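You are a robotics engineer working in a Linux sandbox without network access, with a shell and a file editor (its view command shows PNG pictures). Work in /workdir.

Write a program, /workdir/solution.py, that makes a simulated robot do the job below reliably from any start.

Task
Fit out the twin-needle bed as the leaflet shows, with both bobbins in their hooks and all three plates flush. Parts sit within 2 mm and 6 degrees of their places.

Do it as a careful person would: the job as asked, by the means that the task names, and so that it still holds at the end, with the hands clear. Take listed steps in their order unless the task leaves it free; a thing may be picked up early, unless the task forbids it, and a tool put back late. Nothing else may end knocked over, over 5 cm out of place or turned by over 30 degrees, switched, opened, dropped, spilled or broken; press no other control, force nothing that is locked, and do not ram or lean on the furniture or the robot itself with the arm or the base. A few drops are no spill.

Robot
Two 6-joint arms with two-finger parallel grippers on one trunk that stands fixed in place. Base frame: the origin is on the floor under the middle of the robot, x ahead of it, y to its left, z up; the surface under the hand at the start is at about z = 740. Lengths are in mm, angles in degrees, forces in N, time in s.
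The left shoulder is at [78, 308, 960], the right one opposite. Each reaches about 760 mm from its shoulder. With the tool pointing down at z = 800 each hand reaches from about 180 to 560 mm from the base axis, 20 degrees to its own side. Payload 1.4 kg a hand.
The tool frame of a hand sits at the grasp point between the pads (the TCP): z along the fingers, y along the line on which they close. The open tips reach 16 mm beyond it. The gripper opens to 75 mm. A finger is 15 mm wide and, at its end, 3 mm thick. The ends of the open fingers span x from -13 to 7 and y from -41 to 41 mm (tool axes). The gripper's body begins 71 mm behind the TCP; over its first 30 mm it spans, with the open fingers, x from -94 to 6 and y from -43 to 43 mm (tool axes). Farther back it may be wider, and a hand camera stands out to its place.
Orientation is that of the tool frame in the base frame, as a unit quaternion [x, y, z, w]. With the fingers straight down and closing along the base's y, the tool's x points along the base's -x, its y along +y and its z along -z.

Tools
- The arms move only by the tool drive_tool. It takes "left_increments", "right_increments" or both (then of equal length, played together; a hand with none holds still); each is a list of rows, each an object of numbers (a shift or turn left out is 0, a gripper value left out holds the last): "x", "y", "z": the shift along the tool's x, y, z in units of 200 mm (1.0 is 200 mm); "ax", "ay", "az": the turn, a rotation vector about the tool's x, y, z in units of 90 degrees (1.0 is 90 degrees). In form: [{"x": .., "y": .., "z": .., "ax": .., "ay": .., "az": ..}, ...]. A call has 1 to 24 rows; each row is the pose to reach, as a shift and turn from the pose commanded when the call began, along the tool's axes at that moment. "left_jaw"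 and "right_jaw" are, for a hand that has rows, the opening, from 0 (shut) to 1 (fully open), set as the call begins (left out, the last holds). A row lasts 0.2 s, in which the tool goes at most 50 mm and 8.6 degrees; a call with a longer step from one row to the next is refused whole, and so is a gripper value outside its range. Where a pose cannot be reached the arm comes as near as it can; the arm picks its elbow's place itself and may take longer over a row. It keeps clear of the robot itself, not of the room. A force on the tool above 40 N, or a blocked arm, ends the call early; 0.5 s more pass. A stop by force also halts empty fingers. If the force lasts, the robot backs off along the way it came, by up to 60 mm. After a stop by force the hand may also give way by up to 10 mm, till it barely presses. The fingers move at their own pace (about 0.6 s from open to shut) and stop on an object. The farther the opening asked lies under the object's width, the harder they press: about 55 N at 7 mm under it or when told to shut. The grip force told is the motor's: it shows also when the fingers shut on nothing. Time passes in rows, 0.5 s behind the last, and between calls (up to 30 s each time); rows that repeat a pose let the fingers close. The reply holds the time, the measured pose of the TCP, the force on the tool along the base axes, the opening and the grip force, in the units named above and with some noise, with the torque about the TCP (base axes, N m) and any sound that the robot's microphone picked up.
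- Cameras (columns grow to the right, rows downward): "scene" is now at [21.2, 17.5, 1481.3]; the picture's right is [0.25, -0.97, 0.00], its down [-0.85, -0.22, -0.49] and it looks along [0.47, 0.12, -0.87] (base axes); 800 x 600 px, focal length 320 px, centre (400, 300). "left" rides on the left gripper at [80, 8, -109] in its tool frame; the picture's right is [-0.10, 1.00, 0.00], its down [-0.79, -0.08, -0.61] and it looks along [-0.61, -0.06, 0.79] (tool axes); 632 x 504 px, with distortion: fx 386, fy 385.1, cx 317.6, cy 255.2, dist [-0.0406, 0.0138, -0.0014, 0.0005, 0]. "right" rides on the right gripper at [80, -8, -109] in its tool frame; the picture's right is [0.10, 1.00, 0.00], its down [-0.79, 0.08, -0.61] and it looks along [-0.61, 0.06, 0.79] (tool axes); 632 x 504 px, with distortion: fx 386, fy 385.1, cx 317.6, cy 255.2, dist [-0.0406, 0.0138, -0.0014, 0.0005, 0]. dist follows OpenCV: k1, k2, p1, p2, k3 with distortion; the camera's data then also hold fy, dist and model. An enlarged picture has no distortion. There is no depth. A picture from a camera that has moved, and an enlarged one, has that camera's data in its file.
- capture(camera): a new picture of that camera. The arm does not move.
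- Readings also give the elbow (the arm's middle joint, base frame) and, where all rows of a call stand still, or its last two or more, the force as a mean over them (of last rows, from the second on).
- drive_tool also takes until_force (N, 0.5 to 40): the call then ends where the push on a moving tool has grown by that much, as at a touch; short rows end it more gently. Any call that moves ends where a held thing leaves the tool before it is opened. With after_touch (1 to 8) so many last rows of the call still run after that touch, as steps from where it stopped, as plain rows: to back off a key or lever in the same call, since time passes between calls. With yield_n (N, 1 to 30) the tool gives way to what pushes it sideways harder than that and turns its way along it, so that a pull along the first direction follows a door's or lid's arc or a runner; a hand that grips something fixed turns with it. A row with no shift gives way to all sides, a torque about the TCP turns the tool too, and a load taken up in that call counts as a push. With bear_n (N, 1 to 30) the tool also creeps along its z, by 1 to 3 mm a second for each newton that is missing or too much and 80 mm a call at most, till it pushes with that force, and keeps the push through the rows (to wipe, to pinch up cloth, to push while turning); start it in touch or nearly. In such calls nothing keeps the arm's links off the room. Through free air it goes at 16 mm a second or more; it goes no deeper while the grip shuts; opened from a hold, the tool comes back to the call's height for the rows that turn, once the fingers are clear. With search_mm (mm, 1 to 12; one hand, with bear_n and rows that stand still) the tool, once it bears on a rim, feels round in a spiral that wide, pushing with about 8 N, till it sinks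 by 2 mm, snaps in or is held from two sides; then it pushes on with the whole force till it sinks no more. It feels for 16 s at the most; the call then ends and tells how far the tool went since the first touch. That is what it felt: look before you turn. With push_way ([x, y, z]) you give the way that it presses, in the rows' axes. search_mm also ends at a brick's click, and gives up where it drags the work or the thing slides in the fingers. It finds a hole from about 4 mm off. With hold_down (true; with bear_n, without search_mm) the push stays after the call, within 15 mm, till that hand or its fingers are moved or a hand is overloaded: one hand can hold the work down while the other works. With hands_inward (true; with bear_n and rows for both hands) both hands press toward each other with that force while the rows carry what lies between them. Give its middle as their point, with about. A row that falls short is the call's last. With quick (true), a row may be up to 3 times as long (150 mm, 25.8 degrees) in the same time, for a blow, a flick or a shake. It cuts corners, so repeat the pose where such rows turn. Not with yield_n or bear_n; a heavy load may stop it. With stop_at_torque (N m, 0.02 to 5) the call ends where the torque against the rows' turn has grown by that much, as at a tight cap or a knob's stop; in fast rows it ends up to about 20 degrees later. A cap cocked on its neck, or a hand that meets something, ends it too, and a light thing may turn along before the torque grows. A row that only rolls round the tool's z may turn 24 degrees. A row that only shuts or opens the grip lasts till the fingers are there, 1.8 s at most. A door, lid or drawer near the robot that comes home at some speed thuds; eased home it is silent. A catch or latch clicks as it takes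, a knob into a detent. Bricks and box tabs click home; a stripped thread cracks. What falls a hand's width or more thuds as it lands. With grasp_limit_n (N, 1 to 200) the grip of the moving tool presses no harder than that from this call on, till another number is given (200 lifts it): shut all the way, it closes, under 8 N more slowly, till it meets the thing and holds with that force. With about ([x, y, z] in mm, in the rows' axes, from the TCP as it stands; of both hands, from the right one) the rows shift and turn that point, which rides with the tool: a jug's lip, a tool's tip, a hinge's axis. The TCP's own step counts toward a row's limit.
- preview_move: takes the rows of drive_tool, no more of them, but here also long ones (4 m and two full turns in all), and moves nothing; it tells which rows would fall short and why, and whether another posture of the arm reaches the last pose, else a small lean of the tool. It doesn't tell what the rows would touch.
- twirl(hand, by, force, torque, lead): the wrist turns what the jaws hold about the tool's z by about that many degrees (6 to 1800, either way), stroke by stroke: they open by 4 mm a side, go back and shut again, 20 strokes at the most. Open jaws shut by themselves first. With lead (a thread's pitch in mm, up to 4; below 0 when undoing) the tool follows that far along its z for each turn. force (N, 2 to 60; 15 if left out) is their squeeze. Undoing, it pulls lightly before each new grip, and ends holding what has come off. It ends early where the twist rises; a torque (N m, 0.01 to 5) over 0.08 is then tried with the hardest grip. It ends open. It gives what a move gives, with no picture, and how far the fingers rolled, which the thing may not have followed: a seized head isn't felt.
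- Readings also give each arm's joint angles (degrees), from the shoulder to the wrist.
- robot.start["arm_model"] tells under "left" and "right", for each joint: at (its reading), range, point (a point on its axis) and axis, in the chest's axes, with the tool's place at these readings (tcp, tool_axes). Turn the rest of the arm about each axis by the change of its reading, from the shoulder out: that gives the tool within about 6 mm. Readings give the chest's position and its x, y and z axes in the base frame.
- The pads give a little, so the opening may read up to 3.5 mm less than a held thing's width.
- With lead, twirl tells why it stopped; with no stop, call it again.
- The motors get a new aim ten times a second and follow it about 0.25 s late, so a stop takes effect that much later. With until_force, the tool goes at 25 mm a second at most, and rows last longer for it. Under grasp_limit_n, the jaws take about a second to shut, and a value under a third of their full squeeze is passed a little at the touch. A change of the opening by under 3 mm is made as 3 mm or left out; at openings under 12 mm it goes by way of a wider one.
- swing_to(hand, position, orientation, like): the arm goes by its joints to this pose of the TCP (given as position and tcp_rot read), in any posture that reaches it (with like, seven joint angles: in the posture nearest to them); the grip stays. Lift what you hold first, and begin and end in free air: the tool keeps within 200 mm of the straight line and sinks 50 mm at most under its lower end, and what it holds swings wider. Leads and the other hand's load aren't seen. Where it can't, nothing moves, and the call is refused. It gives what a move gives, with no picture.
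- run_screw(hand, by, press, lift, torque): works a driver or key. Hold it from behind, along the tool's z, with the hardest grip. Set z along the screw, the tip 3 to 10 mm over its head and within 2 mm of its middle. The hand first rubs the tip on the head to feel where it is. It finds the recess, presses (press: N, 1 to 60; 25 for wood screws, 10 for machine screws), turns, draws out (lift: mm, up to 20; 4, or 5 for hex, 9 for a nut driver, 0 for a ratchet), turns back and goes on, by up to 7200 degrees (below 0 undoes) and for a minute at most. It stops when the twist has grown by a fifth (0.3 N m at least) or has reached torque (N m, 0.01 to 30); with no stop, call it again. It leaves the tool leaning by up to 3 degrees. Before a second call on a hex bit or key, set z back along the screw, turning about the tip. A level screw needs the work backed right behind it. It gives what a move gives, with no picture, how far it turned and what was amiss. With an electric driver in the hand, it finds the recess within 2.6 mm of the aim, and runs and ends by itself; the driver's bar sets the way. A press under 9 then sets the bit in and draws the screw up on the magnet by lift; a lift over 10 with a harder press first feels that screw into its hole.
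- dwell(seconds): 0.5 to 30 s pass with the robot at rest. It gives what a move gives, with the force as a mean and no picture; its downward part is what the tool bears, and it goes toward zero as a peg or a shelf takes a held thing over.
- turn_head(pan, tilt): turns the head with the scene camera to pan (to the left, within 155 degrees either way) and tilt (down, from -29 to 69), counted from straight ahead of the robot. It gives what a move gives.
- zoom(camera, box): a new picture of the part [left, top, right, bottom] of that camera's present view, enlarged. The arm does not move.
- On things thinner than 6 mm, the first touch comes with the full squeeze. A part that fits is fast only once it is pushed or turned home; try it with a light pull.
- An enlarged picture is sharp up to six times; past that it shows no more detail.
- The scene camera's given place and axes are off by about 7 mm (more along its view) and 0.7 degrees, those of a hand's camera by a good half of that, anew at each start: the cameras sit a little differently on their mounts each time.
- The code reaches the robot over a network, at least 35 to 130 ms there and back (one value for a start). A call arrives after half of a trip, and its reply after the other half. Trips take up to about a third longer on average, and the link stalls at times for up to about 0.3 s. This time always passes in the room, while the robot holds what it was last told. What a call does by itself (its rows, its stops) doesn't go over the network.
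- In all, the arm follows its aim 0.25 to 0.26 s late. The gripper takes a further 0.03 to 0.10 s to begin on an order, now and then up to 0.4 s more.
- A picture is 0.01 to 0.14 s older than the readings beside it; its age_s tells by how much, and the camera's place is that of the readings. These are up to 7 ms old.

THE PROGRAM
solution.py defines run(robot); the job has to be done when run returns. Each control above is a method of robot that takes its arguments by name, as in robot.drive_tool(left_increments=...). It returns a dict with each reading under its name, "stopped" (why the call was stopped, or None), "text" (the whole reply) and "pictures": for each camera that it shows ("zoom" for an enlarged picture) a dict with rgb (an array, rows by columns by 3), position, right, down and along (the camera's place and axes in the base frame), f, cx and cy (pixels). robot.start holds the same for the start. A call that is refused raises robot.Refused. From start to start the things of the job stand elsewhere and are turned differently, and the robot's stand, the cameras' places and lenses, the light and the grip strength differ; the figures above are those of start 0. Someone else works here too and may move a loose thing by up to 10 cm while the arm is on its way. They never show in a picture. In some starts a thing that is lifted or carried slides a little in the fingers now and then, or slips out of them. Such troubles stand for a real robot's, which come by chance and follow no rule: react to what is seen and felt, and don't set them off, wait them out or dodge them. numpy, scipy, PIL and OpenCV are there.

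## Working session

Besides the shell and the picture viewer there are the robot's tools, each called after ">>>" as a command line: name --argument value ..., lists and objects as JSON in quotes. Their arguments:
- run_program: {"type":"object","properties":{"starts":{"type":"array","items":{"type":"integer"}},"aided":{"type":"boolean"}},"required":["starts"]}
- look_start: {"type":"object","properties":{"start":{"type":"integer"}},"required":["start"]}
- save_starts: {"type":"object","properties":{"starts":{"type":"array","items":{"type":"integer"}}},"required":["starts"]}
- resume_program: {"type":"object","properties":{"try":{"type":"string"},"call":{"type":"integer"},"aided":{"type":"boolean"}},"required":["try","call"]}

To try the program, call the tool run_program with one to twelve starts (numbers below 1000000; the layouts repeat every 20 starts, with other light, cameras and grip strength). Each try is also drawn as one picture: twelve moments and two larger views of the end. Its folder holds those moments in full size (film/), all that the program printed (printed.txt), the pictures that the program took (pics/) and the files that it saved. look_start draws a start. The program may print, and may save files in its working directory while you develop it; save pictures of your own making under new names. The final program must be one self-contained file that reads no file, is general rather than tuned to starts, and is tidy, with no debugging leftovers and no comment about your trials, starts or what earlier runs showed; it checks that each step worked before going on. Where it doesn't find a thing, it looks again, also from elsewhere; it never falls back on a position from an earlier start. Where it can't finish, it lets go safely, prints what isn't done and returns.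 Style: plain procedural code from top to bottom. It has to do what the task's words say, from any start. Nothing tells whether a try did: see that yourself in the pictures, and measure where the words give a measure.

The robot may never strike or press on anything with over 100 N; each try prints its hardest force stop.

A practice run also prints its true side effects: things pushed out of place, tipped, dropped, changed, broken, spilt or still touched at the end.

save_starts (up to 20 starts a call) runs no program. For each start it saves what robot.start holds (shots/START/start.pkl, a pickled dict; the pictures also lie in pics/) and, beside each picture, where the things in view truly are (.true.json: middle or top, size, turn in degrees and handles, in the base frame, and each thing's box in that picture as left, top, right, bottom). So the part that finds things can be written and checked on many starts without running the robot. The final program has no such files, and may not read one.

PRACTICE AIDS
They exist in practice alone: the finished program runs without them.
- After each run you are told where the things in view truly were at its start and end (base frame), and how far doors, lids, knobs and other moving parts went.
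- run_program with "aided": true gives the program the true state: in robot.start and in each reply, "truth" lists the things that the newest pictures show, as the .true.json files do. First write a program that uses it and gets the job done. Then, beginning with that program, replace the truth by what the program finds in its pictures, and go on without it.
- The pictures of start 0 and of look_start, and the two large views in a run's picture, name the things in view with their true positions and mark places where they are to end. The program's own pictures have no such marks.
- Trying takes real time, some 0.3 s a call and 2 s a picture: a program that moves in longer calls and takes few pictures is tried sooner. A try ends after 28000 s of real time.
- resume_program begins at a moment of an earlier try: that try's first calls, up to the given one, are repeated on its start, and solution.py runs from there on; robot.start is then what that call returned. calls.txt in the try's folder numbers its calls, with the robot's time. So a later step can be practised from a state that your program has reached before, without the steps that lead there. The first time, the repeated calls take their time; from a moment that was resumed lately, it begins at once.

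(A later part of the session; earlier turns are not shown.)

```bash
cd /workdir && cat build.sh && ls && wc -l src/*.py && diff -r src tmp/src_v6 | head -150
```

```text
cd /workdir; cat src/[a-y]_*.py > solution.py; [ "$1" = final ] || cat dev/tail.py >> solution.py; [ -n "$2" ] && echo "$2" >> solution.py; python -c "import solution"; rm -rf __pycache__
build.sh
dev
pics
runs
shots
solution.py
src
start0
tmp
tr.sh
tt.sh
  138 src/a_geom.py
  125 src/b_models.py
  179 src/c_vision.py
  243 src/d_arm.py
  704 src/e_task.py
 1389 total
diff -r src/c_vision.py tmp/src_v6/c_vision.py
42,45d41
< def colour_at(view, points):
<     return np.median(sample(view, project(view, points)[None])[0], 0)
< 
< 
diff -r src/e_task.py tmp/src_v6/e_task.py
49c49
<     """Finds the bed, and from it the light's colour and how the head camera errs; tells whether it was seen."""
---
>     """Finds the bed, and from it how the head camera errs; tells whether it was seen."""
62d61
<             job['white'] = colour_at(view, apply(bed, [[-55, y, 0] for y in range(-100, 101, 20)]))
67,68c66
< def colour_fits(job, view, part, frame):
<     """Whether the colour there suits the part; it is judged against the bed's top, as the light varies."""
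---
> def colour_fits(view, part, frame):
77,78c75
<     red, green, blue = colour_at(view, apply(frame, spots)) / job['white']
<     shiny = green > 0.9
---
>     red, green, blue = np.median(sample(view, project(view, apply(frame, spots))[None])[0], 0)
80c77
<         return blue < 0.52 * red
---
>         return red > 2.2 * blue
82c79
<         return blue < 0.9 * red or shiny
---
>         return red > 1.25 * blue or green > 235
84,85c81,82
<         return blue > 1.4 * red
<     return (not shiny or part is COVER and tilt_of(frame) > 120) and 0.86 * red < blue < 1.6 * red
---
>         return blue > 1.2 * red
>     return (green < 170 or part is COVER and tilt_of(frame) > 120) and 0.8 * red < blue < 1.45 * red
91,97c88
<     return not taken and TABLE - 20 < lowest(part, place) < BED_TOP + 15 and colour_fits(job, view, part, place)
< 
< 
< def either_way_up(view, place, thickness):
<     """A flat part's pose and its pose turned over; the one whose top is averted from the camera comes first."""
<     ways = [place, place @ pose(turn(180 * X), thickness * Z)]
<     return sorted(ways, key=lambda way: apply(inverse(way), view['pose'][:3, 3])[2])
---
>     return not taken and TABLE - 20 < lowest(part, place) < BED_TOP + 15 and colour_fits(view, part, place)
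102c93
<     averted, facing = either_way_up(view, place, 9.25)
---
>     ways = [place, place @ pose(turn(180 * X), 9.25 * Z)]
104c95,96
<         return min(averted, facing, key=tilt_of)
---
>         return min(ways, key=tilt_of)
>     averted, facing = sorted(ways, key=lambda way: apply(inverse(way), view['pose'][:3, 3])[2])
111,118d102
< def by_its_handle(view, place):
<     """A cover's outline is alike either way up; a dark patch in its middle is the handle, facing the camera."""
<     facing = either_way_up(view, place, 4)[1]
<     middle = colour_at(view, apply(facing, [[x, 0, 11] for x in range(-6, 7, 3)]))
<     sheet = colour_at(view, apply(facing, [[x, y, 4] for x in (-25, 25) for y in (-18, 0, 18)]))
<     return facing if middle.sum() < 0.75 * sheet.sum() else place
< 
< 
123,127c107
<     if part is DOG:
<         place = by_its_teeth(view, place)
<     if part is COVER:
<         place = by_its_handle(view, place)
<     return support, place
---
>     return support, by_its_teeth(view, place) if part is DOG else place
152c132
<             starts += untried(job, [guess]) if colour_fits(job, view, part, guess) and not on_bed else []
---
>             starts += untried(job, [guess]) if colour_fits(view, part, guess) and not on_bed else []
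```

```bash
cd /workdir && cat src/a_geom.py src/b_models.py src/c_vision.py
```

```text
"""Fits out the twin-needle bed: two bobbins, feed dog, throat plate, two covers, edge guide.

The head camera finds the bed and the parts.  The arms' readings are too coarse for the fits, so
each grasp and each seating is steered by the hand's own camera, in whose pictures edge models of
the fingers, the part and the bed are fitted.  Lengths are in mm and angles in degrees; a pose is
a 4 x 4 matrix.
"""
import cv2
import numpy as np
from scipy.ndimage import gaussian_filter1d
from scipy.spatial.transform import Rotation

X, Y, Z = np.eye(3)
TABLE, BED_TOP = 740.0, 800.0
TOOTH = 2.89  # pitch of the feed dog's teeth
GRAIN = 1.5  # steepest slope in a picture (levels per pixel) that is ever taken for noise
NEAR = 2.5  # pixels per mm from which fine edges show


# ---------------------------------------------------------------- poses

def turn(rotvec):
    return cv2.Rodrigues(np.radians(np.asarray(rotvec, float)))[0]


def turn_of(matrix):
    return Rotation.from_matrix(matrix[:3, :3]).as_rotvec(degrees=True)


def pose(rotation, position):
    result = np.eye(4)
    result[:3, :3], result[:3, 3] = rotation, position
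    return result


def level(position, yaw=0.0):
    return pose(turn(yaw * Z), position)


def inverse(frame):
    return pose(frame[:3, :3].T, -frame[:3, :3].T @ frame[:3, 3])


def apply(frame, points):
    return np.asarray(points, float) @ frame[:3, :3].T + frame[:3, 3]


def shifted(frame, by):
    return pose(frame[:3, :3], frame[:3, 3] + by)


def yaw_of(frame):
    return np.degrees(np.arctan2(frame[1, 0], frame[0, 0]))


def tilt_of(frame):
    return np.degrees(np.arccos(np.clip(frame[2, 2], -1, 1)))


def wrap(angle, period=360.0):
    return (angle + period / 2) % period - period / 2


def length(vectors):
    return np.linalg.norm(vectors, axis=-1)


def unit(vectors):
    return vectors / (length(vectors)[..., None] + 1e-12)


# ---------------------------------------------------------------- shapes
# An edge is a table of samples: point, normal of face one, normal of face two, rounding, look.
# The look tells how face one compares with what lies beyond the edge; a fine edge is a lighter one
# that shows only from near.  A solid is a table of planes (normal, offset) that bound a convex body.

ANY, LIGHTER, DARKER, SEAM, FINE = 0, 1, -1, 2, 3


def straight(start, end, one, two, look=ANY, rounding=0.0, count=None):
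    start, end = np.array(start, float), np.array(end, float)
    count = count or max(2, int(1.6 * length(end - start) ** 0.7))
    points = start + np.outer((np.arange(count) + 1) / (count + 1), end - start)
    return np.hstack([points - rounding * (one + two), np.tile([*one, *two, rounding, look], (count, 1))])


def circle(centre, radius, one=Z, look=ANY, hole=False, rounding=0.0, count=24):
    angles = np.arange(count) * 2 * np.pi / count
    out = np.stack([np.cos(angles), np.sin(angles), 0 * angles], 1)
    two = -out if hole else out
    return np.hstack([centre + radius * out - rounding * (one + two), np.tile(one, (count, 1)), two,
                      np.tile([rounding, look], (count, 1))])


def box_edges(low, high, rounding, count=None):
    corners, edges = np.array([low, high], float), []
    for first, second in ((2, 1), (2, 0), (0, 1)):
        for i in (0, 1):
            for j in (0, 1):
                ends = corners.copy()
                ends[:, first], ends[:, second] = corners[i, first], corners[j, second]
                one, two = (2 * i - 1) * np.eye(3)[first], (2 * j - 1) * np.eye(3)[second]
                edges.append(straight(*ends, one, two, ANY, rounding, count))
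    return np.vstack(edges)


def box(corner, opposite):
    low, high = np.minimum(corner, opposite), np.maximum(corner, opposite)
    return np.vstack([np.column_stack([np.eye(3), high]), np.column_stack([-np.eye(3), -low])])


def cylinder(x, y, radius, bottom, top):
    out = circle(0, 1, count=20)[:, :3]
    return np.vstack([np.column_stack([out, 0.99 * radius + out @ [x, y, 0]]), [*Z, top], [*-Z, -bottom]])


def screened(points, eye, solids, margin):
    """Which points have one of the solids, grown by the margin, between them and the eye."""
    result = np.zeros(len(points), bool)
    for planes in solids:
        slope = (eye - points) @ planes[:, :3].T + 1e-9
        cross = (planes[:, 3] + margin - points @ planes[:, :3].T) / slope
        result |= np.where(slope < 0, cross, 0).max(1).clip(0) < np.where(slope > 0, cross, 1).min(1)
    return result


def clearance(points, solids):
    """How far each point lies outside the nearest solid."""
    return np.min([(points @ planes[:, :3].T - planes[:, 3]).max(1) for planes in solids], 0)


def outline(edges, eye):
    """Where the rounded edges appear from the eye, and which of them face it."""
    one, two = edges[:, 3:6], edges[:, 6:9]
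    sight = unit(eye - edges[:, :3])
    a, b = (one * sight).sum(1, keepdims=True), (two * sight).sum(1, keepdims=True)
    bulge = unit(np.where((a > 0) & (b > 0), one + two, abs(b) * one + abs(a) * two))
    return edges[:, :3] + edges[:, 9:10] * bulge, np.maximum(a, b)[:, 0] > 0.03


def block(low, high, rounding):
    """The solid core of a box with rounded edges."""
    return box(np.add(low, rounding / 2), np.subtract(high, rounding / 2))


def shape(edges, solids):
    return {'edges': np.vstack(edges), 'solids': solids}


def lowest(model, frame):
    return apply(frame, model['edges'][:, :3])[:, 2].min()


def bed_shape():
    """Origin in the middle of the opening, level with the top; x away from the robot."""
    edges = [straight([-80, -125, 0], [-80, 125, 0], Z, -X, LIGHTER), straight([70, -125, 0], [70, 125, 0], Z, X),
             straight([-70, -125, 0], [-70, 125, 0], Z, X, SEAM)]
    solids = [box([-29, -5.7, -30], [29, 5.7, -11])]
    for s in (1, -1):
        edges += [straight([-80, s * 125, 0], [70, s * 125, 0], Z, s * Y),
                  straight([-35, s * 79.4, 0], [35, s * 79.4, 0], Z, -s * Y, LIGHTER),
                  straight([-29, s * 74.2, -4.1], [29, s * 74.2, -4.1], Z, -s * Y, LIGHTER),
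                  straight([-29, s * 5.7, -11], [29, s * 5.7, -11], Z, s * Y, count=14),
                  circle([0, s * 52, -15.8], 16.7, count=20)]
        solids += [box([s * 35.6, -125, -56], [s * 80, 125, 0]), box([-36, s * 79.4, -56], [36, s * 125, 0]),
                   box([s * 29.1, -80, -56], [s * 40, 80, -4.1]), box([-36, s * 74.2, -56], [36, s * 90, -4.1]),
                   cylinder(0, s * 52, 16.7, -30, -19)]
        for t in (1, -1):
            for near, far in ((0, 17), (23, 77)):
                edges += [straight([s * 35.6, t * near, 0], [s * 35.6, t * far, 0], Z, -s * X, LIGHTER),
                          straight([s * 29.1, t * near, -4.1], [s * 29.1, t * far, -4.1], Z, -s * X, LIGHTER)]
            edges += [straight([s * 35.4, t * 80, 0], [s * 35.4, t * 125, 0], Z, X, SEAM),
                      straight([s * 29, t * 17.4, 0], [s * 35, t * 17.4, 0], Z, -t * Y, LIGHTER),
                      straight([s * 29, t * 22.4, 0], [s * 35, t * 22.4, 0], Z, t * Y, LIGHTER),
                      straight([s * 29, t * 17.4, 0], [s * 29, t * 22.4, 0], Z, -s * X, LIGHTER)]
            solids += [box([s * 29, t * 17.4, -5], [s * 40, t * 22.4, 0])]
    return shape(edges, solids)


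def bobbin_shape():
    """Like every part, it has its origin in its underside and x along its length."""
    edges = []
    for height, face in ((11, Z), (0, -Z)):
        edges += [circle(height * Z, 12.87, face, count=56), circle(height * Z, 3.1, face, hole=True, count=20),
                  circle(height * Z - face, 12.87, -face), circle(height * Z - face, 12.27, -face)]
    return shape(edges, [cylinder(0, 0, 12.3, 0, 11), cylinder(0, 0, 12.87, 10, 11), cylinder(0, 0, 12.87, 0, 1)])


def dog_shape():
    body = [-20, -7.05, 0], [20, 7.05, 9.25], 0.3
    holes = [circle([s * 13, 0, height], 2.42, face, LIGHTER, hole=True, rounding=0.26, count=20)
             for s in (1, -1) for height, face in ((9.25, Z), (0, -Z))]
    teeth = [straight([x + s * 0.55, t * 3.5, 10.2], [x + s * 0.55, t * 6.7, 10.2], Z, s * X, FINE, 0.3, count=1)
             for x in TOOTH * np.arange(-6.5, 7) for s in (1, -1) for t in (1, -1)]
    return shape([box_edges(*body, count=14)] + holes + teeth, [block(*body)])


def plate_shape():
    edges, solids = [box_edges([-34.6, -16.8, 0], [34.6, 16.8, 4], 0.3)], []
    for s in (1, -1):
        for height, face in ((4, Z), (0, -Z)):
            edges += [straight([-23.4, s * 8.8, height], [23.4, s * 8.8, height], face, -s * Y),
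                      straight([s * 23.4, -8.8, height], [s * 23.4, 8.8, height], face, -s * X)]
        solids += [box([-34.4, s * 8.9, 0.1], [34.4, s * 16.7, 3.9]),
                   box([s * 23.5, -16.7, 0.1], [s * 34.4, 16.7, 3.9])]
    return shape(edges, solids)


def cover_shape():
    sheet, handle = ([-34.6, -27.75, 0], [34.6, 27.75, 4], 0.6), ([-13, -6.1, 3.5], [13, 6.1, 16.2], 1.5)
    return shape([box_edges(*sheet), box_edges(*handle, count=8)], [block(*sheet), block(*handle)])


def guide_shape():
    body, fence = ([-26, -11, 0], [22.3, 11, 9], 0.5), ([22.3, -18, 0], [26.7, 18, 18], 0.5)
    holes = [circle([s * 14, 0, height], 3.1, face, hole=True, count=16)
             for s in (1, -1) for height, face in ((9, Z), (0, -Z))]
    return shape([box_edges(*body), box_edges(*fence)] + holes, [block(*body), block(*fence)])


def finger_shape(width):
    """The fingers' outline as the hand's camera sees it, and the gripper's solids, in tool axes."""
    lines = [([7, 3.1, 14], [7, 7, -8], Y, 16), ([7, 8.75, -14], [7, 17.1, -34], Y, 16),
             ([7, 1.1, 16], [7, 2.3, 16], Z, 3), ([-10.3, 0, 10], [-25.9, 0, -12], -Y, 10),
             ([-30.6, 0, -20], [-41.4, 0, -35], -Y, 10)]
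    edges, solids = [], [box([-94, -70, -200], [8, 70, -56])]
    for s in (1, -1):
        for start, end, outward, count in lines:
            start, end = (np.array([start, end]) + width / 2 * Y) * [1, s, 1]
            two = unit(np.cross(end - start, [0.6, 0, -0.8]))
            one = unit(np.cross(two, end - start))
            edges.append(straight(start, end, one, two * np.sign(two @ (outward * [1, s, 1])), DARKER, count=count))
        for taper, thickness in ((0.18, 5.6), (0.42, 2.9)):
            solids.append(np.array([[1, 0, 0, 7], [0, 0, 1, 16], [-0.82, 0, 0.58, 14.2], [0, -s, 0, -width / 2],
                                    [0, s, taper, width / 2 + thickness]]))
    return shape(edges, solids)


# A grip is the width and the pose of the fingertips' middle in the part, closing along y.  The
# period is the turn after which a part looks the same, the depth how far it enters its seat, the
# slack how far it may be turned as it enters, and the release how far the jaws may open there.
BED = bed_shape()
BOBBIN = dict(bobbin_shape(), period=15, radius=13, depth=8.3, slack=[2, 2, 10], release=5,
              grips=[(26, level(7 * Z))], spare_grips=[])
DOG = dict(dog_shape(), period=180, radius=21, depth=7.3, slack=[1.5, 1.5, 0.7], release=18,
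           grips=[(14, level(4.7 * Z))], spare_grips=[(40, level(4.7 * Z, 90)), (10, pose(turn(90 * X), 5 * Z))])
PLATE = dict(plate_shape(), period=180, radius=39, depth=4, slack=[1.1, 0.9, 0.35], release=14,
             grips=[(34, level([-12, 0, 3.5]))], spare_grips=[])
COVER = dict(cover_shape(), period=180, radius=45, depth=4, slack=[0.9, 0.9, 0.35], release=20,
             grips=[(12, level([-4, 0, 9]))], spare_grips=[(26, level(9 * Z, 90))])
GUIDE = dict(guide_shape(), period=360, radius=32, depth=7, slack=[1.5, 1.5, 0.8], release=16,
             grips=[(width, level(5 * Z, yaw)) for width, yaw in ((22, 0), (22, 180), (53, 90), (53, -90))],
             spare_grips=[])
EDGE_GRIP = 69, level([0, 17, 6], 90)  # for a cover that lies on its handle

# The leaflet's steps: each part with its seat in the bed.
STEPS = {'left bobbin': (BOBBIN, level([0, 52, -19.2])),
         'right bobbin': (BOBBIN, level([0, -52, -19.2])),
         'feed dog': (DOG, level([0, 0, -10.6])),
         'throat plate': (PLATE, level([0, 0, -4])),
         'right hook cover': (COVER, level([0, -50.9, -4])),
         'left hook cover': (COVER, level([0, 50.9, -4])),
         'edge guide': (GUIDE, level([-59, -50, 0], 90))}


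# ---------------------------------------------------------------- vision
# A view is a pinhole picture with its camera's pose.  A blocker is (solids, pose, margin):
# something that may stand between the camera and the shape that is looked for.

def grain_of(image):
    """The steepest change of colour from pixel to pixel that is taken for noise."""
    slopes = length(cv2.Sobel(cv2.blur(image, (1, 3)), -1, 1, 0)[::3, ::3]) / 8
    return np.clip(1.3 * np.median(slopes), GRAIN / 2, GRAIN)


def view_of(picture):
    axes = np.column_stack([picture['right'], picture['down'], picture['along']])
    image = cv2.GaussianBlur(np.asarray(picture['rgb'], np.float32), (0, 0), 0.6)
    return {'image': image, 'grain': grain_of(image), 'f': picture['f'],
            'centre': np.array([picture['cx'], picture['cy']]) - 0.5,
            'pose': pose(Rotation.from_matrix(axes).as_matrix(), picture['position'])}


def project(view, points):
    local = (points - view['pose'][:3, 3]) @ view['pose'][:3, :3]
    return local[..., :2] / local[..., 2:].clip(1) * view['f'] + view['centre']


def on_plane(view, pixel, height):
    """The point at this height that is seen at the pixel."""
    sight = view['pose'][:3, :3] @ np.append((pixel - view['centre']) / view['f'], 1)
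    return view['pose'][:3, 3] + sight * (height - view['pose'][2, 3]) / sight[2]


def scale_at(view, frame):
    """Pixels per mm at this place."""
    return view['f'] / max(60.0, (frame[:3, 3] - view['pose'][:3, 3]) @ view['pose'][:3, 2])


def sample(view, pixels):
    pixels = pixels.astype(np.float32)
    return cv2.remap(view['image'], pixels[..., 0], pixels[..., 1], cv2.INTER_LINEAR, borderMode=cv2.BORDER_REPLICATE)


def colour_at(view, points):
    return np.median(sample(view, project(view, points)[None])[0], 0)


def visible_edges(view, model, frame, blockers):
    """The edge samples in sight: points, pixels, picture normals toward face one, looks."""
    eye = view['pose'][:3, 3]
    local_eye = apply(inverse(frame), eye)
    local, seen = outline(model['edges'], local_eye)
    points = apply(frame, local)
    pixels = project(view, points)
    seen &= ((pixels > 4) & (pixels < np.array(view['image'].shape[1::-1]) - 5)).all(1)
    seen &= (model['edges'][:, 10] != FINE) | (scale_at(view, frame) > NEAR)
    seen[seen] = ~screened(local[seen], local_eye, model['solids'], -0.15)
    for solids, place, margin in blockers:
        back = inverse(place)
        seen[seen] = ~screened(apply(back, points[seen]), apply(back, eye), solids, margin)
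    edges, points, pixels = model['edges'][seen], points[seen], pixels[seen]
    along = np.cross(edges[:, 3:6], edges[:, 6:9]) @ frame[:3, :3].T
    normals = unit(project(view, points + 0.1 * along) - pixels)[:, ::-1] * [1, -1]
    return points, pixels, normals, np.where(edges[:, 10] == FINE, LIGHTER, edges[:, 10])


def edge_hits(view, pixels, normals, looks, reach):
    """Every edge in the picture across each sample: its offset in pixels and strength (0 to 1)."""
    steps = np.arange(-reach - 1, reach + 2)
    lines = pixels[:, None] + normals[:, None] * steps[:, None]
    strips = [sample(view, lines + side * normals[:, None, ::-1] * [1, -1]) for side in (-2, -1, 0, 1, 2)]
    profile = np.mean(strips, 0)
    slope = gaussian_filter1d(profile, 0.7, axis=1, order=1)
    signed = length(slope) * np.sign(slope.sum(2))
    trough = 2 * (np.roll(profile, 2, 1) + np.roll(profile, -2, 1) - 2 * profile).mean(2) - 2 * length(slope)
    looks = looks[:, None]
    response = np.where(looks == SEAM, trough, np.where(looks == ANY, abs(signed), looks * signed))
    before, peak, after = response[:, :-2], response[:, 1:-1], response[:, 2:]
    square = (peak - 0.4 * length(strips[-1] - strips[0])[:, 1:-1]).clip(0)
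    strength = ((square - view['grain']) / (square + view['grain'])).clip(0) * (peak > before) * (peak >= after)
    return steps[1:-1] + (0.5 * (before - after) / (before - 2 * peak + after - 1e-9)).clip(-1, 1), strength


def fit(view, model, frame, expected, spread, blockers=(), reach=2.0):
    """Draws the pose onto the picture's edges; gives the share of them that is borne out, and the pose.

    The spread tells how far the pose may differ from the expected one, along and about its own axes.
    """
    stiffness = np.diag(1 / np.square(np.asarray(spread, float)))
    widest = max(3.0, reach * scale_at(view, frame))
    support = 0.0
    for span in (widest, max(2.0, widest / 3)):
        points, pixels, normals, looks = visible_edges(view, model, frame, blockers)
        if len(points) < 20:
            return 0.0, frame
        offsets, strength = edge_hits(view, pixels, normals, looks, int(span) + 1)
        axes = frame[:3, :3].T
        motions = [*axes, *(np.radians(np.cross(axis, points - frame[:3, 3])) for axis in axes)]
        moved = np.array([project(view, points + 0.01 * motion) for motion in motions])
        slopes = 100 * ((moved - pixels) * normals).sum(2).T
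        gap = inverse(frame) @ expected
        prior, step = np.concatenate([gap[:3, 3], turn_of(gap)]), np.zeros(6)
        for width in np.geomspace(span * 0.7, 0.8, 8):
            weights = strength * np.exp(-0.5 * ((offsets - (slopes @ step)[:, None]) / width) ** 2)
            best = np.arange(len(points)), weights.argmax(1)
            weighted = slopes.T * weights[best]
            step = np.linalg.solve(weighted @ slopes + stiffness, weighted @ offsets[best] + stiffness @ prior)
            support = weights[best].mean() - (step - prior) @ stiffness @ (step - prior) / (2 * len(points))
        frame = frame @ pose(turn(step[3:]), step[:3])
    return support, frame


def edge_maps(view, cell):
    """Coarse maps of edge strength: 16 by the direction of the lighter side, then 16 regardless of it."""
    smooth = cv2.GaussianBlur(view['image'], (0, 0), 0.8)
    du, dv = cv2.Sobel(smooth, -1, 1, 0) / 8, cv2.Sobel(smooth, -1, 0, 1) / 8
    power = du ** 2 + dv ** 2
    channel = power.argmax(2)[..., None]
    angle = np.arctan2(np.take_along_axis(dv, channel, 2), np.take_along_axis(du, channel, 2))[..., 0]
    size = np.sqrt(power.sum(2))
    peaked = (size / (cv2.dilate(size, np.ones((5, 5))) + 1e-6)) ** 2
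    strength = (120 * peaked * ((size - view['grain']) / (size + view['grain'])).clip(0)).astype(np.uint8)
    bins = np.floor(angle * 8 / np.pi).astype(int) % 16
    patch = np.ones((cell + 1, cell + 1))
    maps = np.array([cv2.dilate(strength * (bins == k), patch)[::cell, ::cell] for k in range(16)])
    maps = np.maximum(maps, np.roll(maps, 1, 0))
    maps += np.array([cv2.dilate(layer, np.ones((3, 3))) for layer in maps])
    return np.concatenate([maps, np.maximum(maps, np.roll(maps, 8, 0))])


def slide(view, model, guesses, distance, blockers=()):
    """Slides each guessed pose across the picture to where its edges match best; the best come first."""
    scale = scale_at(view, guesses[0])
    cell = max(2, round(0.8 * scale))
    radius = int(distance * scale / cell) + 1
    maps = np.pad(edge_maps(view, cell), ((0, 0), (radius, radius + 1), (radius, radius + 1)))
    windows = np.lib.stride_tricks.sliding_window_view(maps, (2 * radius + 1, 2 * radius + 1), (1, 2))
    matches = []
    for guess in guesses:
        _, pixels, normals, looks = visible_edges(view, model, guess, blockers)
        direction = np.round(np.arctan2(normals[:, 1], normals[:, 0]) * 8 / np.pi).astype(int)
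        layers = (direction + 8 * (looks == DARKER)) % 16 + 16 * (abs(looks) != 1)
        columns, rows = np.round(pixels / cell).astype(int).T
        votes = windows[layers, rows, columns].sum(0, np.int32) / (len(layers) + 10)
        for _ in range(2):
            row, column = np.unravel_index(votes.argmax(), votes.shape)
            move = view['pose'][:3, :2] @ [column - radius, row - radius] * cell / scale_at(view, guess)
            matches.append((votes.max(), shifted(guess, move)))
            votes[max(0, row - 3):row + 4, max(0, column - 3):column + 4] = 0
    return [frame for _, frame in sorted(matches, key=lambda match: -match[0])]


def best(fits):
    return max(fits, key=lambda found: found[0])


def locate(view, model, expected, spread, blockers=(), count=60):
    """Searches for the shape within about twice the spread around the expected pose."""
    steps = np.random.default_rng(0).normal(size=(count, 6)) * spread * 0.8
    guesses = [expected] + [expected @ pose(turn(step[3:]), step[:3]) for step in steps]
    starts = [expected] + slide(view, model, guesses, 3 * max(spread[:3]), blockers)[:3 + count // 20]
    return best(fit(view, model, start, expected, spread, blockers, reach) for start in starts for reach in (2.0, 0.8))


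def evidence(view, model, found, blockers):
    """Weighs a fit against fits of the same shape in which other edges show."""
    return (found[0] - 0.3) * len(visible_edges(view, model, found[1], blockers)[0])


def from_above(views, middle, size, scale):
    """Joins views from one point into one that looks straight down on a field of this size (mm)."""
    eye, corner = views[0]['pose'][:3, 3], middle[:2] + np.divide(size, 2)
    rows, columns = np.mgrid[:int(size[0] * scale), :int(size[1] * scale)].astype(np.float32)
    points = np.dstack([corner[0] - rows / scale, corner[1] - columns / scale, 0 * rows + middle[2]])
    image, total = np.zeros(points.shape, np.float32), 1e-6
    for view in views:
        pixels = project(view, points)
        weight = np.minimum(pixels, view['image'].shape[1::-1] - pixels).min(2, keepdims=True).clip(0) ** 2
        image, total = image + weight * sample(view, pixels), total + weight
    return {'image': (image / total).astype(np.float32), 'grain': GRAIN, 'f': scale * (eye[2] - middle[2]),
            'centre': scale * (corner - eye[:2])[::-1], 'pose': pose(np.column_stack([-Y, -X, -Z]), eye)}
```

```bash
cd /workdir && cat src/d_arm.py; cat dev/tail.py
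```

```text
# ---------------------------------------------------------------- arms
# Friction holds each joint until its command lies a degree or two beyond it, so moves are worked
# out joint by joint with that much added, and at rest the command is put back on the joint.

SIDES = {'left': 1, 'right': -1}
UPPER_ARM, FOREARM, WRIST, HAND = 264.0, 252.2, 74.0, np.array([44, 0, 166.3])
CRANK = 13.76
LOWEST, HIGHEST = np.array([-100, -60, 8, -60, -87, -117]), np.array([100, 100, 150, 101, 87, 117])
FRICTION = np.array([0.52, 2.15, 1.05, 1.35, 1.08, 0.82])
RESTING = np.array([0, -0.27, -0.25, -0.05, 0, 0])
PULSE_GAIN = np.array([0.65, 1.1, 1.0, 0.9, 0.7, 0.72])
PULSE_SCATTER = np.array([0.15, 0.1, 0.18, 0.13, 0.08, 0.1])
STIFFNESS = np.radians([80, 80, 80, 10, 10, 10])
BACKLASH = 0.19
TRUNK = 160.0  # the robot keeps its hands farther ahead than this
FIRM_GRIP, LIGHT_GRIP = 40, 8


def attitude(heading, lean):
    """The tool pointing down and leaning toward the heading, with its camera underneath."""
    return turn(heading * Z) @ turn(-lean * Y) @ np.diag([-1, 1, -1])


def shoulder(hand):
    return np.array([60, 300 * SIDES[hand], 960.0])


def joints_for(hand, frame):
    along = frame[:3, 2]
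    wrist = apply(frame, -HAND) - shoulder(hand)
    out = unit(wrist * [1, 1, 0])
    across = np.cross(Z, out)
    link = unit(along - across * (along @ across))
    far, high = (wrist - WRIST * link) @ out - 20, (wrist - WRIST * link)[2]
    stretch = (far ** 2 + high ** 2 - UPPER_ARM ** 2 - FOREARM ** 2) / (2 * UPPER_ARM * FOREARM)
    elbow = np.arccos(np.clip(stretch, -1, 1))
    lift = np.arctan2(far, high) - np.arctan2(FOREARM * np.sin(elbow), UPPER_ARM + FOREARM * np.cos(elbow))
    pitch = (np.arctan2(link @ out, link[2]) % (2 * np.pi)) - lift - elbow
    zero = np.cross(across, link)
    roll = np.arctan2(np.cross(zero, frame[:3, 0]) @ along, zero @ frame[:3, 0])
    return np.degrees([np.arctan2(out[1], out[0]), lift, elbow, pitch, np.arcsin(along @ across), roll])


def tool_at(hand, joints):
    frame = level(shoulder(hand))
    links = 20 * X, UPPER_ARM * Z, FOREARM * Z, WRIST * Z, 0 * Z, HAND
    for angle, axis, link in zip(joints, (Z, Y, Y, Y, -X, Z), links):
        rotation = turn(angle * axis)
        frame = frame @ pose(rotation, rotation @ link)
    return frame


def difference(goal, frame):
    return np.concatenate([goal[:3, 3] - frame[:3, 3], turn_of(goal[:3, :3] @ frame[:3, :3].T)])


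def between(start, goal, shift, swing):
    """Poses from start to goal, at most this far and this much turned from one another."""
    gap = difference(goal, start)
    count = int(max(length(gap[:3]) / shift, length(gap[3:]) / swing)) + 1
    return [pose(turn(share * gap[3:]) @ start[:3, :3], start[:3, 3] + share * gap[:3])
            for share in np.arange(1, count + 1) / count]


def new_arm(robot, hand):
    arm = {'robot': robot, 'hand': hand, 'friction': np.array([FRICTION, FRICTION]), 'parked': False,
           'joints': np.zeros(6), 'error': pose(turn(2.5 * Y), 0), 'lens': view_of(robot.start['pictures'][hand])}
    note(arm, robot.start)
    arm['mount'] = inverse(arm['read']) @ arm['lens']['pose']
    arm['tool_in_camera'] = inverse(arm['backlash'] @ arm['lens']['pose']) @ arm['read']
    return arm


def bearing(hand, frame):
    out = frame[:3, 3] - shoulder(hand)
    return np.degrees(np.arctan2(out[1], out[0]))


def note(arm, reply):
    """Takes the readings; the arm follows its first motor only once the backlash is taken up."""
    hand, side = arm['hand'], SIDES[arm['hand']]
    angles = np.delete(reply[hand + '_joint angles'], 2)
    joints = angles * [0, 1, 1, 1, side, -side] + [0, 0, -CRANK, CRANK, -90 * side, 0]
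    read = pose(Rotation.from_quat(reply[hand + '_tcp_rot']).as_matrix(), reply[hand + '_position'])
    motor = bearing(hand, read) - bearing(hand, tool_at(hand, joints))
    joints[0] = np.clip(arm['joints'][0], motor - BACKLASH, motor + BACKLASH)
    backlash = level(shoulder(hand), joints[0] - motor) @ level(-shoulder(hand))
    arm.update(joints=joints, width=reply[hand + '_width'], backlash=backlash, read=backlash @ read)


def error_at(arm, frame):
    """The turn and shift from the tool's read pose to its true one; the turn swings with the arm."""
    swing = turn(bearing(arm['hand'], frame) * Z)
    return swing @ arm['error'][:3, :3] @ swing.T, arm['error'][:3, 3], swing


def tool(arm):
    rotation, shift, _ = error_at(arm, arm['read'])
    return pose(rotation @ arm['read'][:3, :3], arm['read'][:3, 3] + shift)


def as_read(arm, frame):
    rotation, shift, _ = error_at(arm, frame)
    return pose(rotation.T @ frame[:3, :3], frame[:3, 3] - shift)


def anchor(arm, seen, known):
    """Corrects the arm's readings so that a thing seen by its camera comes to lie where it is known to be."""
    true, swing = known @ inverse(seen) @ tool(arm), error_at(arm, arm['read'])[2]
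    gap = difference(true, arm['read'])
    arm['error'] = pose(turn(swing.T @ gap[3:]), gap[:3])


def take_aim(arm):
    """Puts the arm's command on the pose where it stands, since all rows count from that command."""
    arm['aim'] = arm['read']
    orientation = Rotation.from_matrix(arm['aim'][:3, :3]).as_quat().tolist()
    try:
        note(arm, arm['robot'].swing_to(hand=arm['hand'], position=arm['aim'][:3, 3].tolist(), orientation=orientation))
    except arm['robot'].Refused:
        pass


def play(arm, commands, opening=None, **options):
    """Commands these joint angles row by row; tells whether all rows ran."""
    hand, aims = arm['hand'], [arm['aim']]
    for joints in commands:
        aims += between(aims[-1], tool_at(hand, np.clip(joints + RESTING, LOWEST, HIGHEST)), 49, 8.4)
    if opening is not None:
        options[hand + '_jaw'] = float(min(1, opening / 75))
    for first in range(1, len(aims), 24):
        steps = [inverse(arm['aim']) @ aim for aim in aims[first:first + 24]]
        rows = [dict(zip(('x', 'y', 'z', 'ax', 'ay', 'az'), np.append(step[:3, 3] / 200, turn_of(step) / 90).tolist()))
                for step in steps]
        try:
            reply = arm['robot'].drive_tool(**{hand + '_increments': rows}, **options)
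        except arm['robot'].Refused:
            return False
        note(arm, reply)
        arm['aim'] = aims[first + len(rows) - 1]
        if reply['stopped'] or 'out of reach' in reply['text']:
            take_aim(arm)
        if reply['stopped']:
            return False
    return True


def travel(arm, goals, pace=25, opening=None):
    """Moves the tool in straight lines through the goals, by so many mm a row; tells whether it got there."""
    hand, path = arm['hand'], [arm['read']]
    for goal in goals:
        start, end = path[-1], as_read(arm, goal)
        first, last = joints_for(hand, start), joints_for(hand, end)
        if abs(last[5] - first[5]) > 90:
            halfway = pose(tool_at(hand, (first + last) / 2)[:3, :3], (start + end)[:3, 3] / 2)
            path += between(start, halfway, pace, pace / 4)
        path += between(path[-1], end, pace, pace / 4)
    joints = np.array([joints_for(hand, frame) for frame in path])
    commands = joints[1:] + 0.9 * FRICTION * np.clip(np.diff(joints, axis=0) / (0.002 * pace), -1, 1)
    arm['parked'] = False
    return (play(arm, [*commands, commands[-1], commands[-1], commands[-1], joints[-1]], opening)
            and length((arm['read'] - path[-1])[:3, 3]) < 25)


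def set_jaws(arm, opening, **options):
    return play(arm, [arm['joints']] * 7, opening, **options)


def levers(arm, held):
    """How a frame that rides with the tool shifts and turns for one degree of each joint."""
    frames = [tool_at(arm['hand'], arm['joints'] + step) @ held for step in (np.zeros(6), *np.eye(6))]
    return np.column_stack([difference(frame, frames[0]) for frame in frames[1:]])


def pulse(arm, step):
    """Moves some joints by a little, and learns their friction from how far they went."""
    before, way = arm['joints'], ((step > 0).astype(int), np.arange(6))
    push = before + np.sign(step) * arm['friction'][way] + step / PULSE_GAIN
    if not play(arm, [before, push, push, before + step]):
        return False
    short = np.sign(step) * (before + step - arm['joints'])
    arm['friction'][way] += 0.5 * np.clip(short, -0.4, 0.4) / (1 + 2 * step ** 2)
    arm['friction'] = np.clip(arm['friction'], 0.6 * FRICTION, 1.5 * FRICTION)
    return True


def weighting(arm, held, tolerance):
    """Turns a miss into tolerances; a miss in height is counted along the shoulder's arc."""
    arc, shear = levers(arm, held)[:3, 1], np.eye(6)
    shear[:2, 2] = -arc[:2] / arc[2]
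    return shear / np.array(tolerance, float)[:, None]


def miss(arm, held, goal, tolerance):
    return abs(weighting(arm, held, tolerance) @ difference(goal, tool(arm) @ held)).max()


def settle(arm, held, goal, tolerance):
    """Brings a frame that rides with the tool to the goal, its turn first, stirring as few joints as will do."""
    for _ in range(8):
        weights, gap = weighting(arm, held, tolerance), difference(goal, tool(arm) @ held)
        if abs(weights @ gap).max() < 0.8:
            break
        if abs(weights @ gap)[3:5].max() > 1.1:
            weights[:3] /= 3.5
        gap, slopes, choices = weights @ gap, weights @ levers(arm, held), []
        for code in range(64):
            used = slopes * (code >> np.arange(6) & 1)
            power = (used ** 2).sum(0)
            step = np.linalg.solve(used.T @ used + np.diag(0.002 * power + 1e-6), used.T @ gap)
            scatter = power @ (0.5 * PULSE_SCATTER ** 2 + 0.002 * step ** 2)
            choices.append((((gap - used @ step) ** 2).sum() + scatter + 0.15 * bool(code), code, step))
        step = min(choices)[2]
        if not step.any() or not pulse(arm, step / max(1, abs(step).max() / 2.5)):
            break


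def sink(arm, held, depth):
    """Lowers the tool by the shoulder alone, so that friction keeps the other joints in line."""
    rate = -levers(arm, held)[2, 1]
    friction = np.sign(depth) * arm['friction'][int(depth > 0), 1]
    pushes = friction + np.linspace(0, depth / rate, int(abs(depth) / 1.5) + 2)
    return play(arm, [arm['joints'] + push * np.eye(6)[1] for push in (*pushes, pushes[-1], depth / rate)])


def wiggle(arm, held, force):
    """Bears on the held part with this force (N) and rocks the joints free of their friction."""
    push = np.degrees(levers(arm, held)[:3].T) @ force / 1000 / STIFFNESS
    rocking = np.sign(np.sin(np.outer(np.arange(18) + 0.5, np.pi / np.array([3, 9, 3, 2, 3, 2.5]))))
    rocking[:, 1] = 1
    commands = [arm['joints'] + push * min(1, (k + 1) / 4) + FRICTION * way for k, way in enumerate(rocking)]
    return play(arm, commands) and play(arm, [arm['joints']])


def park(arm):
    if not arm['parked']:
        side, here = SIDES[arm['hand']], tool(arm)
        aside = pose(attitude(20 * side, 14), [310, 430 * side, 960])
        travel(arm, [shifted(here, max(0, BED_TOP + 80 - here[2, 3]) * Z), aside], 32)
        take_aim(arm)
        arm.update(parked=True, friction=(arm['friction'] + FRICTION) / 2)


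# ======== development trace
import pickle, sys, traceback, time
np.set_printoptions(precision=2, suppress=True, linewidth=200)
_T = {'pic': -1, 'depth': 0, 'fits': [], 'lines': [], 'calls': 0, 'time': 0, 'moves': [], 'anchors': []}
def _say(*a): _T['lines'].append('%4d %5.0f ' % (_T['calls'], _T['time']) + ' '.join(str(x) for x in a))
def _wrap(name, before=None, after=None):
    f = globals()[name]
    def g(*a, **k):
        if before: before(*a, **k)
        r = f(*a, **k)
        if after: after(r, *a, **k)
        return r
    globals()[name] = g
for _m, _n in zip((BOBBIN, DOG, PLATE, COVER, GUIDE), ('bobbin', 'feed dog', 'throat plate', 'hook cover', 'edge guide')): _m['name'] = _n
def _name(m): return m.get('name', 'bed' if m is BED else 'fingers')
def _in(*a, **k): _T['depth'] += 1
def _rec(kind, r, view, model, expected, spread, blockers):
    _T['depth'] -= 1
    if _T['depth'] or 'pic' not in view: return
    _T['fits'].append(dict(pic=view['pic'], view={k: view[k] for k in ('f', 'centre', 'pose')}, model=_name(model), expected=expected, spread=spread, blockers=blockers, support=r[0], seen=r[1], by=sys._getframe(3).f_code.co_name))
    _say('      #%d' % (len(_T['fits']) - 1), kind, _name(model), 'pic', view['pic'], 'sup %.2f' % r[0], difference(r[1], expected))
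_wrap('fit', _in, lambda r, view, model, frame, expected, spread, blockers=(), *a, **k: _rec('fit', r, view, model, expected, spread, blockers))
_wrap('locate', _in, lambda r, view, model, expected, spread, blockers=(), *a, **k: _rec('loc', r, view, model, expected, spread, blockers))
_wrap('look', None, lambda r, *a: r.update(pic=_T['calls'] + 1))
_wrap('locate_tumbled', _in, lambda r, job, model, view, o, spot, d, blockers: _rec('tum', r, view, model, level(spot), [9] * 6, blockers))
def _anch(r, arm, *a):
    _T['anchors'].append((arm['hand'], arm['joints'], arm['read'], tool(arm), sys._getframe(2).f_code.co_name)); _say('      anchor', arm['error'][:3, 3], turn_of(arm['error']))
_wrap('anchor', None, _anch)
_wrap('miss', None, lambda r, arm, held, goal, tol: _say('    miss %.1f' % r, weighting(arm, held, np.ones(6)) @ difference(goal, tool(arm) @ held)))
_wrap('pulse', lambda arm, step: _T.update(q=arm['joints'], fr=arm['friction'].copy()), lambda r, arm, step: (_T['moves'].append((arm['hand'], _T['q'], step, arm['joints'] - _T['q'], _T['fr'])), _say('        pulse', step, arm['joints'] - _T['q'])))
for _n in ('sink', 'wiggle'):
    _wrap(_n, lambda arm, *a: _T.update(t=tool(arm)), lambda r, arm, held, x, n=_n: _say('   ', n, np.round(x, 1), '->', difference(tool(arm), _T['t'])))
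_wrap('travel', None, lambda r, arm, goals, *a, **k: _say('      travel', arm['hand'], goals[-1][:3, 3], 'off', difference(tool(arm), goals[-1]), 'w', arm['width']))
_wrap('set_jaws', None, lambda r, arm, o, **k: _say('    jaws', o, arm['width'], _T['grip']))
for _n in ('find_upright', 'find_moved'): _wrap(_n, None, lambda r, job, part, *a: _say(' found', part['name'], [(p[:3, 3].round().tolist(), round(yaw_of(p)), round(tilt_of(p))) for p in r]))
_T['surveys'] = []
def _surv(r, job):
    _say(' survey', len(_T['surveys'])); cv2.imwrite('survey%d.jpg' % len(_T['surveys']), job['view']['image'][:, :, ::-1].clip(0, 255).astype('u1'), [1, 97])
    _T['surveys'].append(dict(view={k: job['view'][k] for k in ('f', 'centre', 'pose')}, bed=job.get('bed'), fitted=len(job['fitted'])))
_wrap('survey', None, _surv)
DROPS, EDGE, SKIP = (), False, ()
_play, _carry = play, carry
def carry(job, arm, part, held, target):
    _T.setdefault('rng', np.random.default_rng(int(job['bed'][0, 3] * 1000)))
    _T['drop'] = part['name'].split()[-1] in DROPS and _T.get('dropped') != len(job['fitted']) and (over_bed(job, target) or not EDGE and _T['rng'].random() < .3)
    if _T['drop']: _T['dropped'] = len(job['fitted']); _T['edge'] = job['bed'][0, 3] - _T['rng'].uniform(86, 100), held
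    return _carry(job, arm, part, held, target)
def play(arm, commands, opening=None, **o):
    if not _T.get('drop'): return _play(arm, commands, opening, **o)
    _T['drop'] = False; k = _T['rng'].integers(1, len(commands) - 3)
    if EDGE:
        xs = np.array([(tool_at(arm['hand'], c) @ _T['edge'][1])[0, 3] + arm['error'][0, 3] for c in commands]); k = np.where(xs < _T['edge'][0])[0][-1]
        q = commands[k] + (commands[k + 1] - commands[k]) * (_T['edge'][0] - xs[k]) / (xs[k + 1] - xs[k]); commands = commands[:k] + [q] * 7; k += 3
    _play(arm, commands[:k]); _play(arm, commands[k:k + 3], arm['width'] + 20); _play(arm, [arm['joints']] * 4, 0)
    _say('!! TEST left the tool', tool(arm)[:3, 3]); return False
_wrap('pick', lambda job, part, plan, f: _say('  PICK', part['name'], plan['arm']['hand'], 'cost %.0f' % plan['cost'], 'lean %.0f' % (180 - tilt_of(plan['held'])), 'w', plan['width'], plan['source'][:3, 3].round(), round(yaw_of(plan['source'])), plan['target'][:3, 3].round(), round(yaw_of(plan['target'])), 'tilt', round(tilt_of(plan['source'])), round(tilt_of(plan['target']))),
      lambda r, job, part, plan, f: _say('  picked', None if r is None else difference(inverse(plan['held']) @ r, np.eye(4))))
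_wrap('insert', lambda job, part, plan, *a: _T.update(seat=plan['target']), lambda r, *a: _say('  inserted', r if np.ndim(r) == 0 else difference(r, _T['seat'])))
_wrap('watch', None, lambda r, job, part, plan, *a, **k: _say('    watch', None if r is None else difference(tool(plan['arm']) @ r, _T['seat'])))
_wrap('standing_out', None, lambda r, *a: _say('    out %.2f' % r))
_wrap('examine', None, lambda r, job, part, plan, *a: _say('  examined', plan['arm']['hand'], None if r is None else (r[:3, 3].round().tolist(), round(yaw_of(r)), round(tilt_of(r)))))
_wrap('inspect', None, lambda r, job, arm, part, seat, *a: _say('  inspect', None if r is None else difference(r, seat)))
_wrap('install', lambda job, part, seat, **k: _say('INSTALL', part['name']), lambda r, *a, **k: _say('installed', r))
_wrap('still_home', lambda job, *a: job['view'].update(pic=-1), lambda r, job, *a: (job['view'].pop('pic'), _say('still_home', r)))
_put = put_down
def put_down(job, part, plan, held):
    _T['flip'] = (part, held) if plan['width'] == 69 else None
    r = _put(job, part, plan, held); _T['flip'] = None
    return r
def _lg(arm, o):
    if _T.get('flip'):
        part, held = _T['flip']; v = look(arm, tool(arm)[:3, 3], 200); P = pose(np.eye(3), [2.5, 0, 11])
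        s, f = best(locate(v, part, tool(arm) @ P @ pose(turn(a * Y), 0) @ inverse(P) @ held, [4, 4, 4, 5, 3, 3], [fingers(arm)]) for a in range(-60, 61, 15))
        _say('!! TEST tilt before release %.0f (sup %.2f), unpivoted %.0f' % (tilt_of(f), s, tilt_of(tool(arm) @ held)))
_wrap('let_go', _lg)
CAP = 650
class _Spy:
    def __init__(s, robot): s.r = robot; s.start = robot.start; s.Refused = robot.Refused
    def __getattr__(s, n):
        def call(**k):
            if _T['calls'] > CAP: raise RuntimeError('CAP')
            r = getattr(s.r, n)(**k); _T['calls'] += 1; _T['grip'] = (r.get('left_gripper_force'), r.get('right_gripper_force')); _T['time'] = r.get('time', _T['time'])
            if r.get('stopped'): _say('!! STOPPED', n, r['stopped'])
            for l in r['text'].split('\n'):
                if 'sound' in l or 'hear' in l or 'out of reach' in l: _say('!!', l)
            return r
        return call
_run = run
def run(robot):
    t = time.time()
    for n in list(STEPS):
        if n.split()[-1] in SKIP: del STEPS[n]
    try: _run(_Spy(robot))
    except Exception: _say(traceback.format_exc()); print(traceback.format_exc()[-60:])
    _say('wall %.0f cpu %.0f' % (time.time() - t, time.process_time()))
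    open('trace.txt', 'w').write('\n'.join(_T['lines']) + '\n')
    pickle.dump({k: _T[k] for k in ('fits', 'moves', 'anchors', 'surveys')}, open('trace.pkl', 'wb'))
FAKE = None   # (number of steps already fitted, x, y of the part on the table)
def _fake_run(robot):
    for h in SIDES: robot.start['pictures'][h] = robot.capture(camera=h)['pictures'][h]
    global fit_out, search, find_upright
    _search, _up = search, find_upright
    def fit_out(job):
        steps = [(name, part, job['bed'] @ seat) for name, (part, seat) in STEPS.items()]
        for name, part, seat in steps[:FAKE[0]]: job['fitted'][name] = part, seat
        name, part, seat = steps[FAKE[0]]; _T['hide'] = True
        if install(job, part, seat): job['fitted'][name] = part, seat
    def find_upright(*a):
        return [] if _T.pop('hide', False) else _up(*a)
    def search(job, part, before, last):
        im = before['image'].copy(); u, v = project(before, np.array([*FAKE[1:], TABLE + 5.])).astype(int)
        cv2.circle(im, (int(u), int(v)), 95, np.median(im[v - 110:v + 110, u - 110:u + 110].reshape(-1, 3), 0).tolist(), -1)
        return _search(job, part, dict(before, image=im), last)
    _plain(robot)
_plain = _run
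def _run(robot): (_fake_run if FAKE else _plain)(robot)
```

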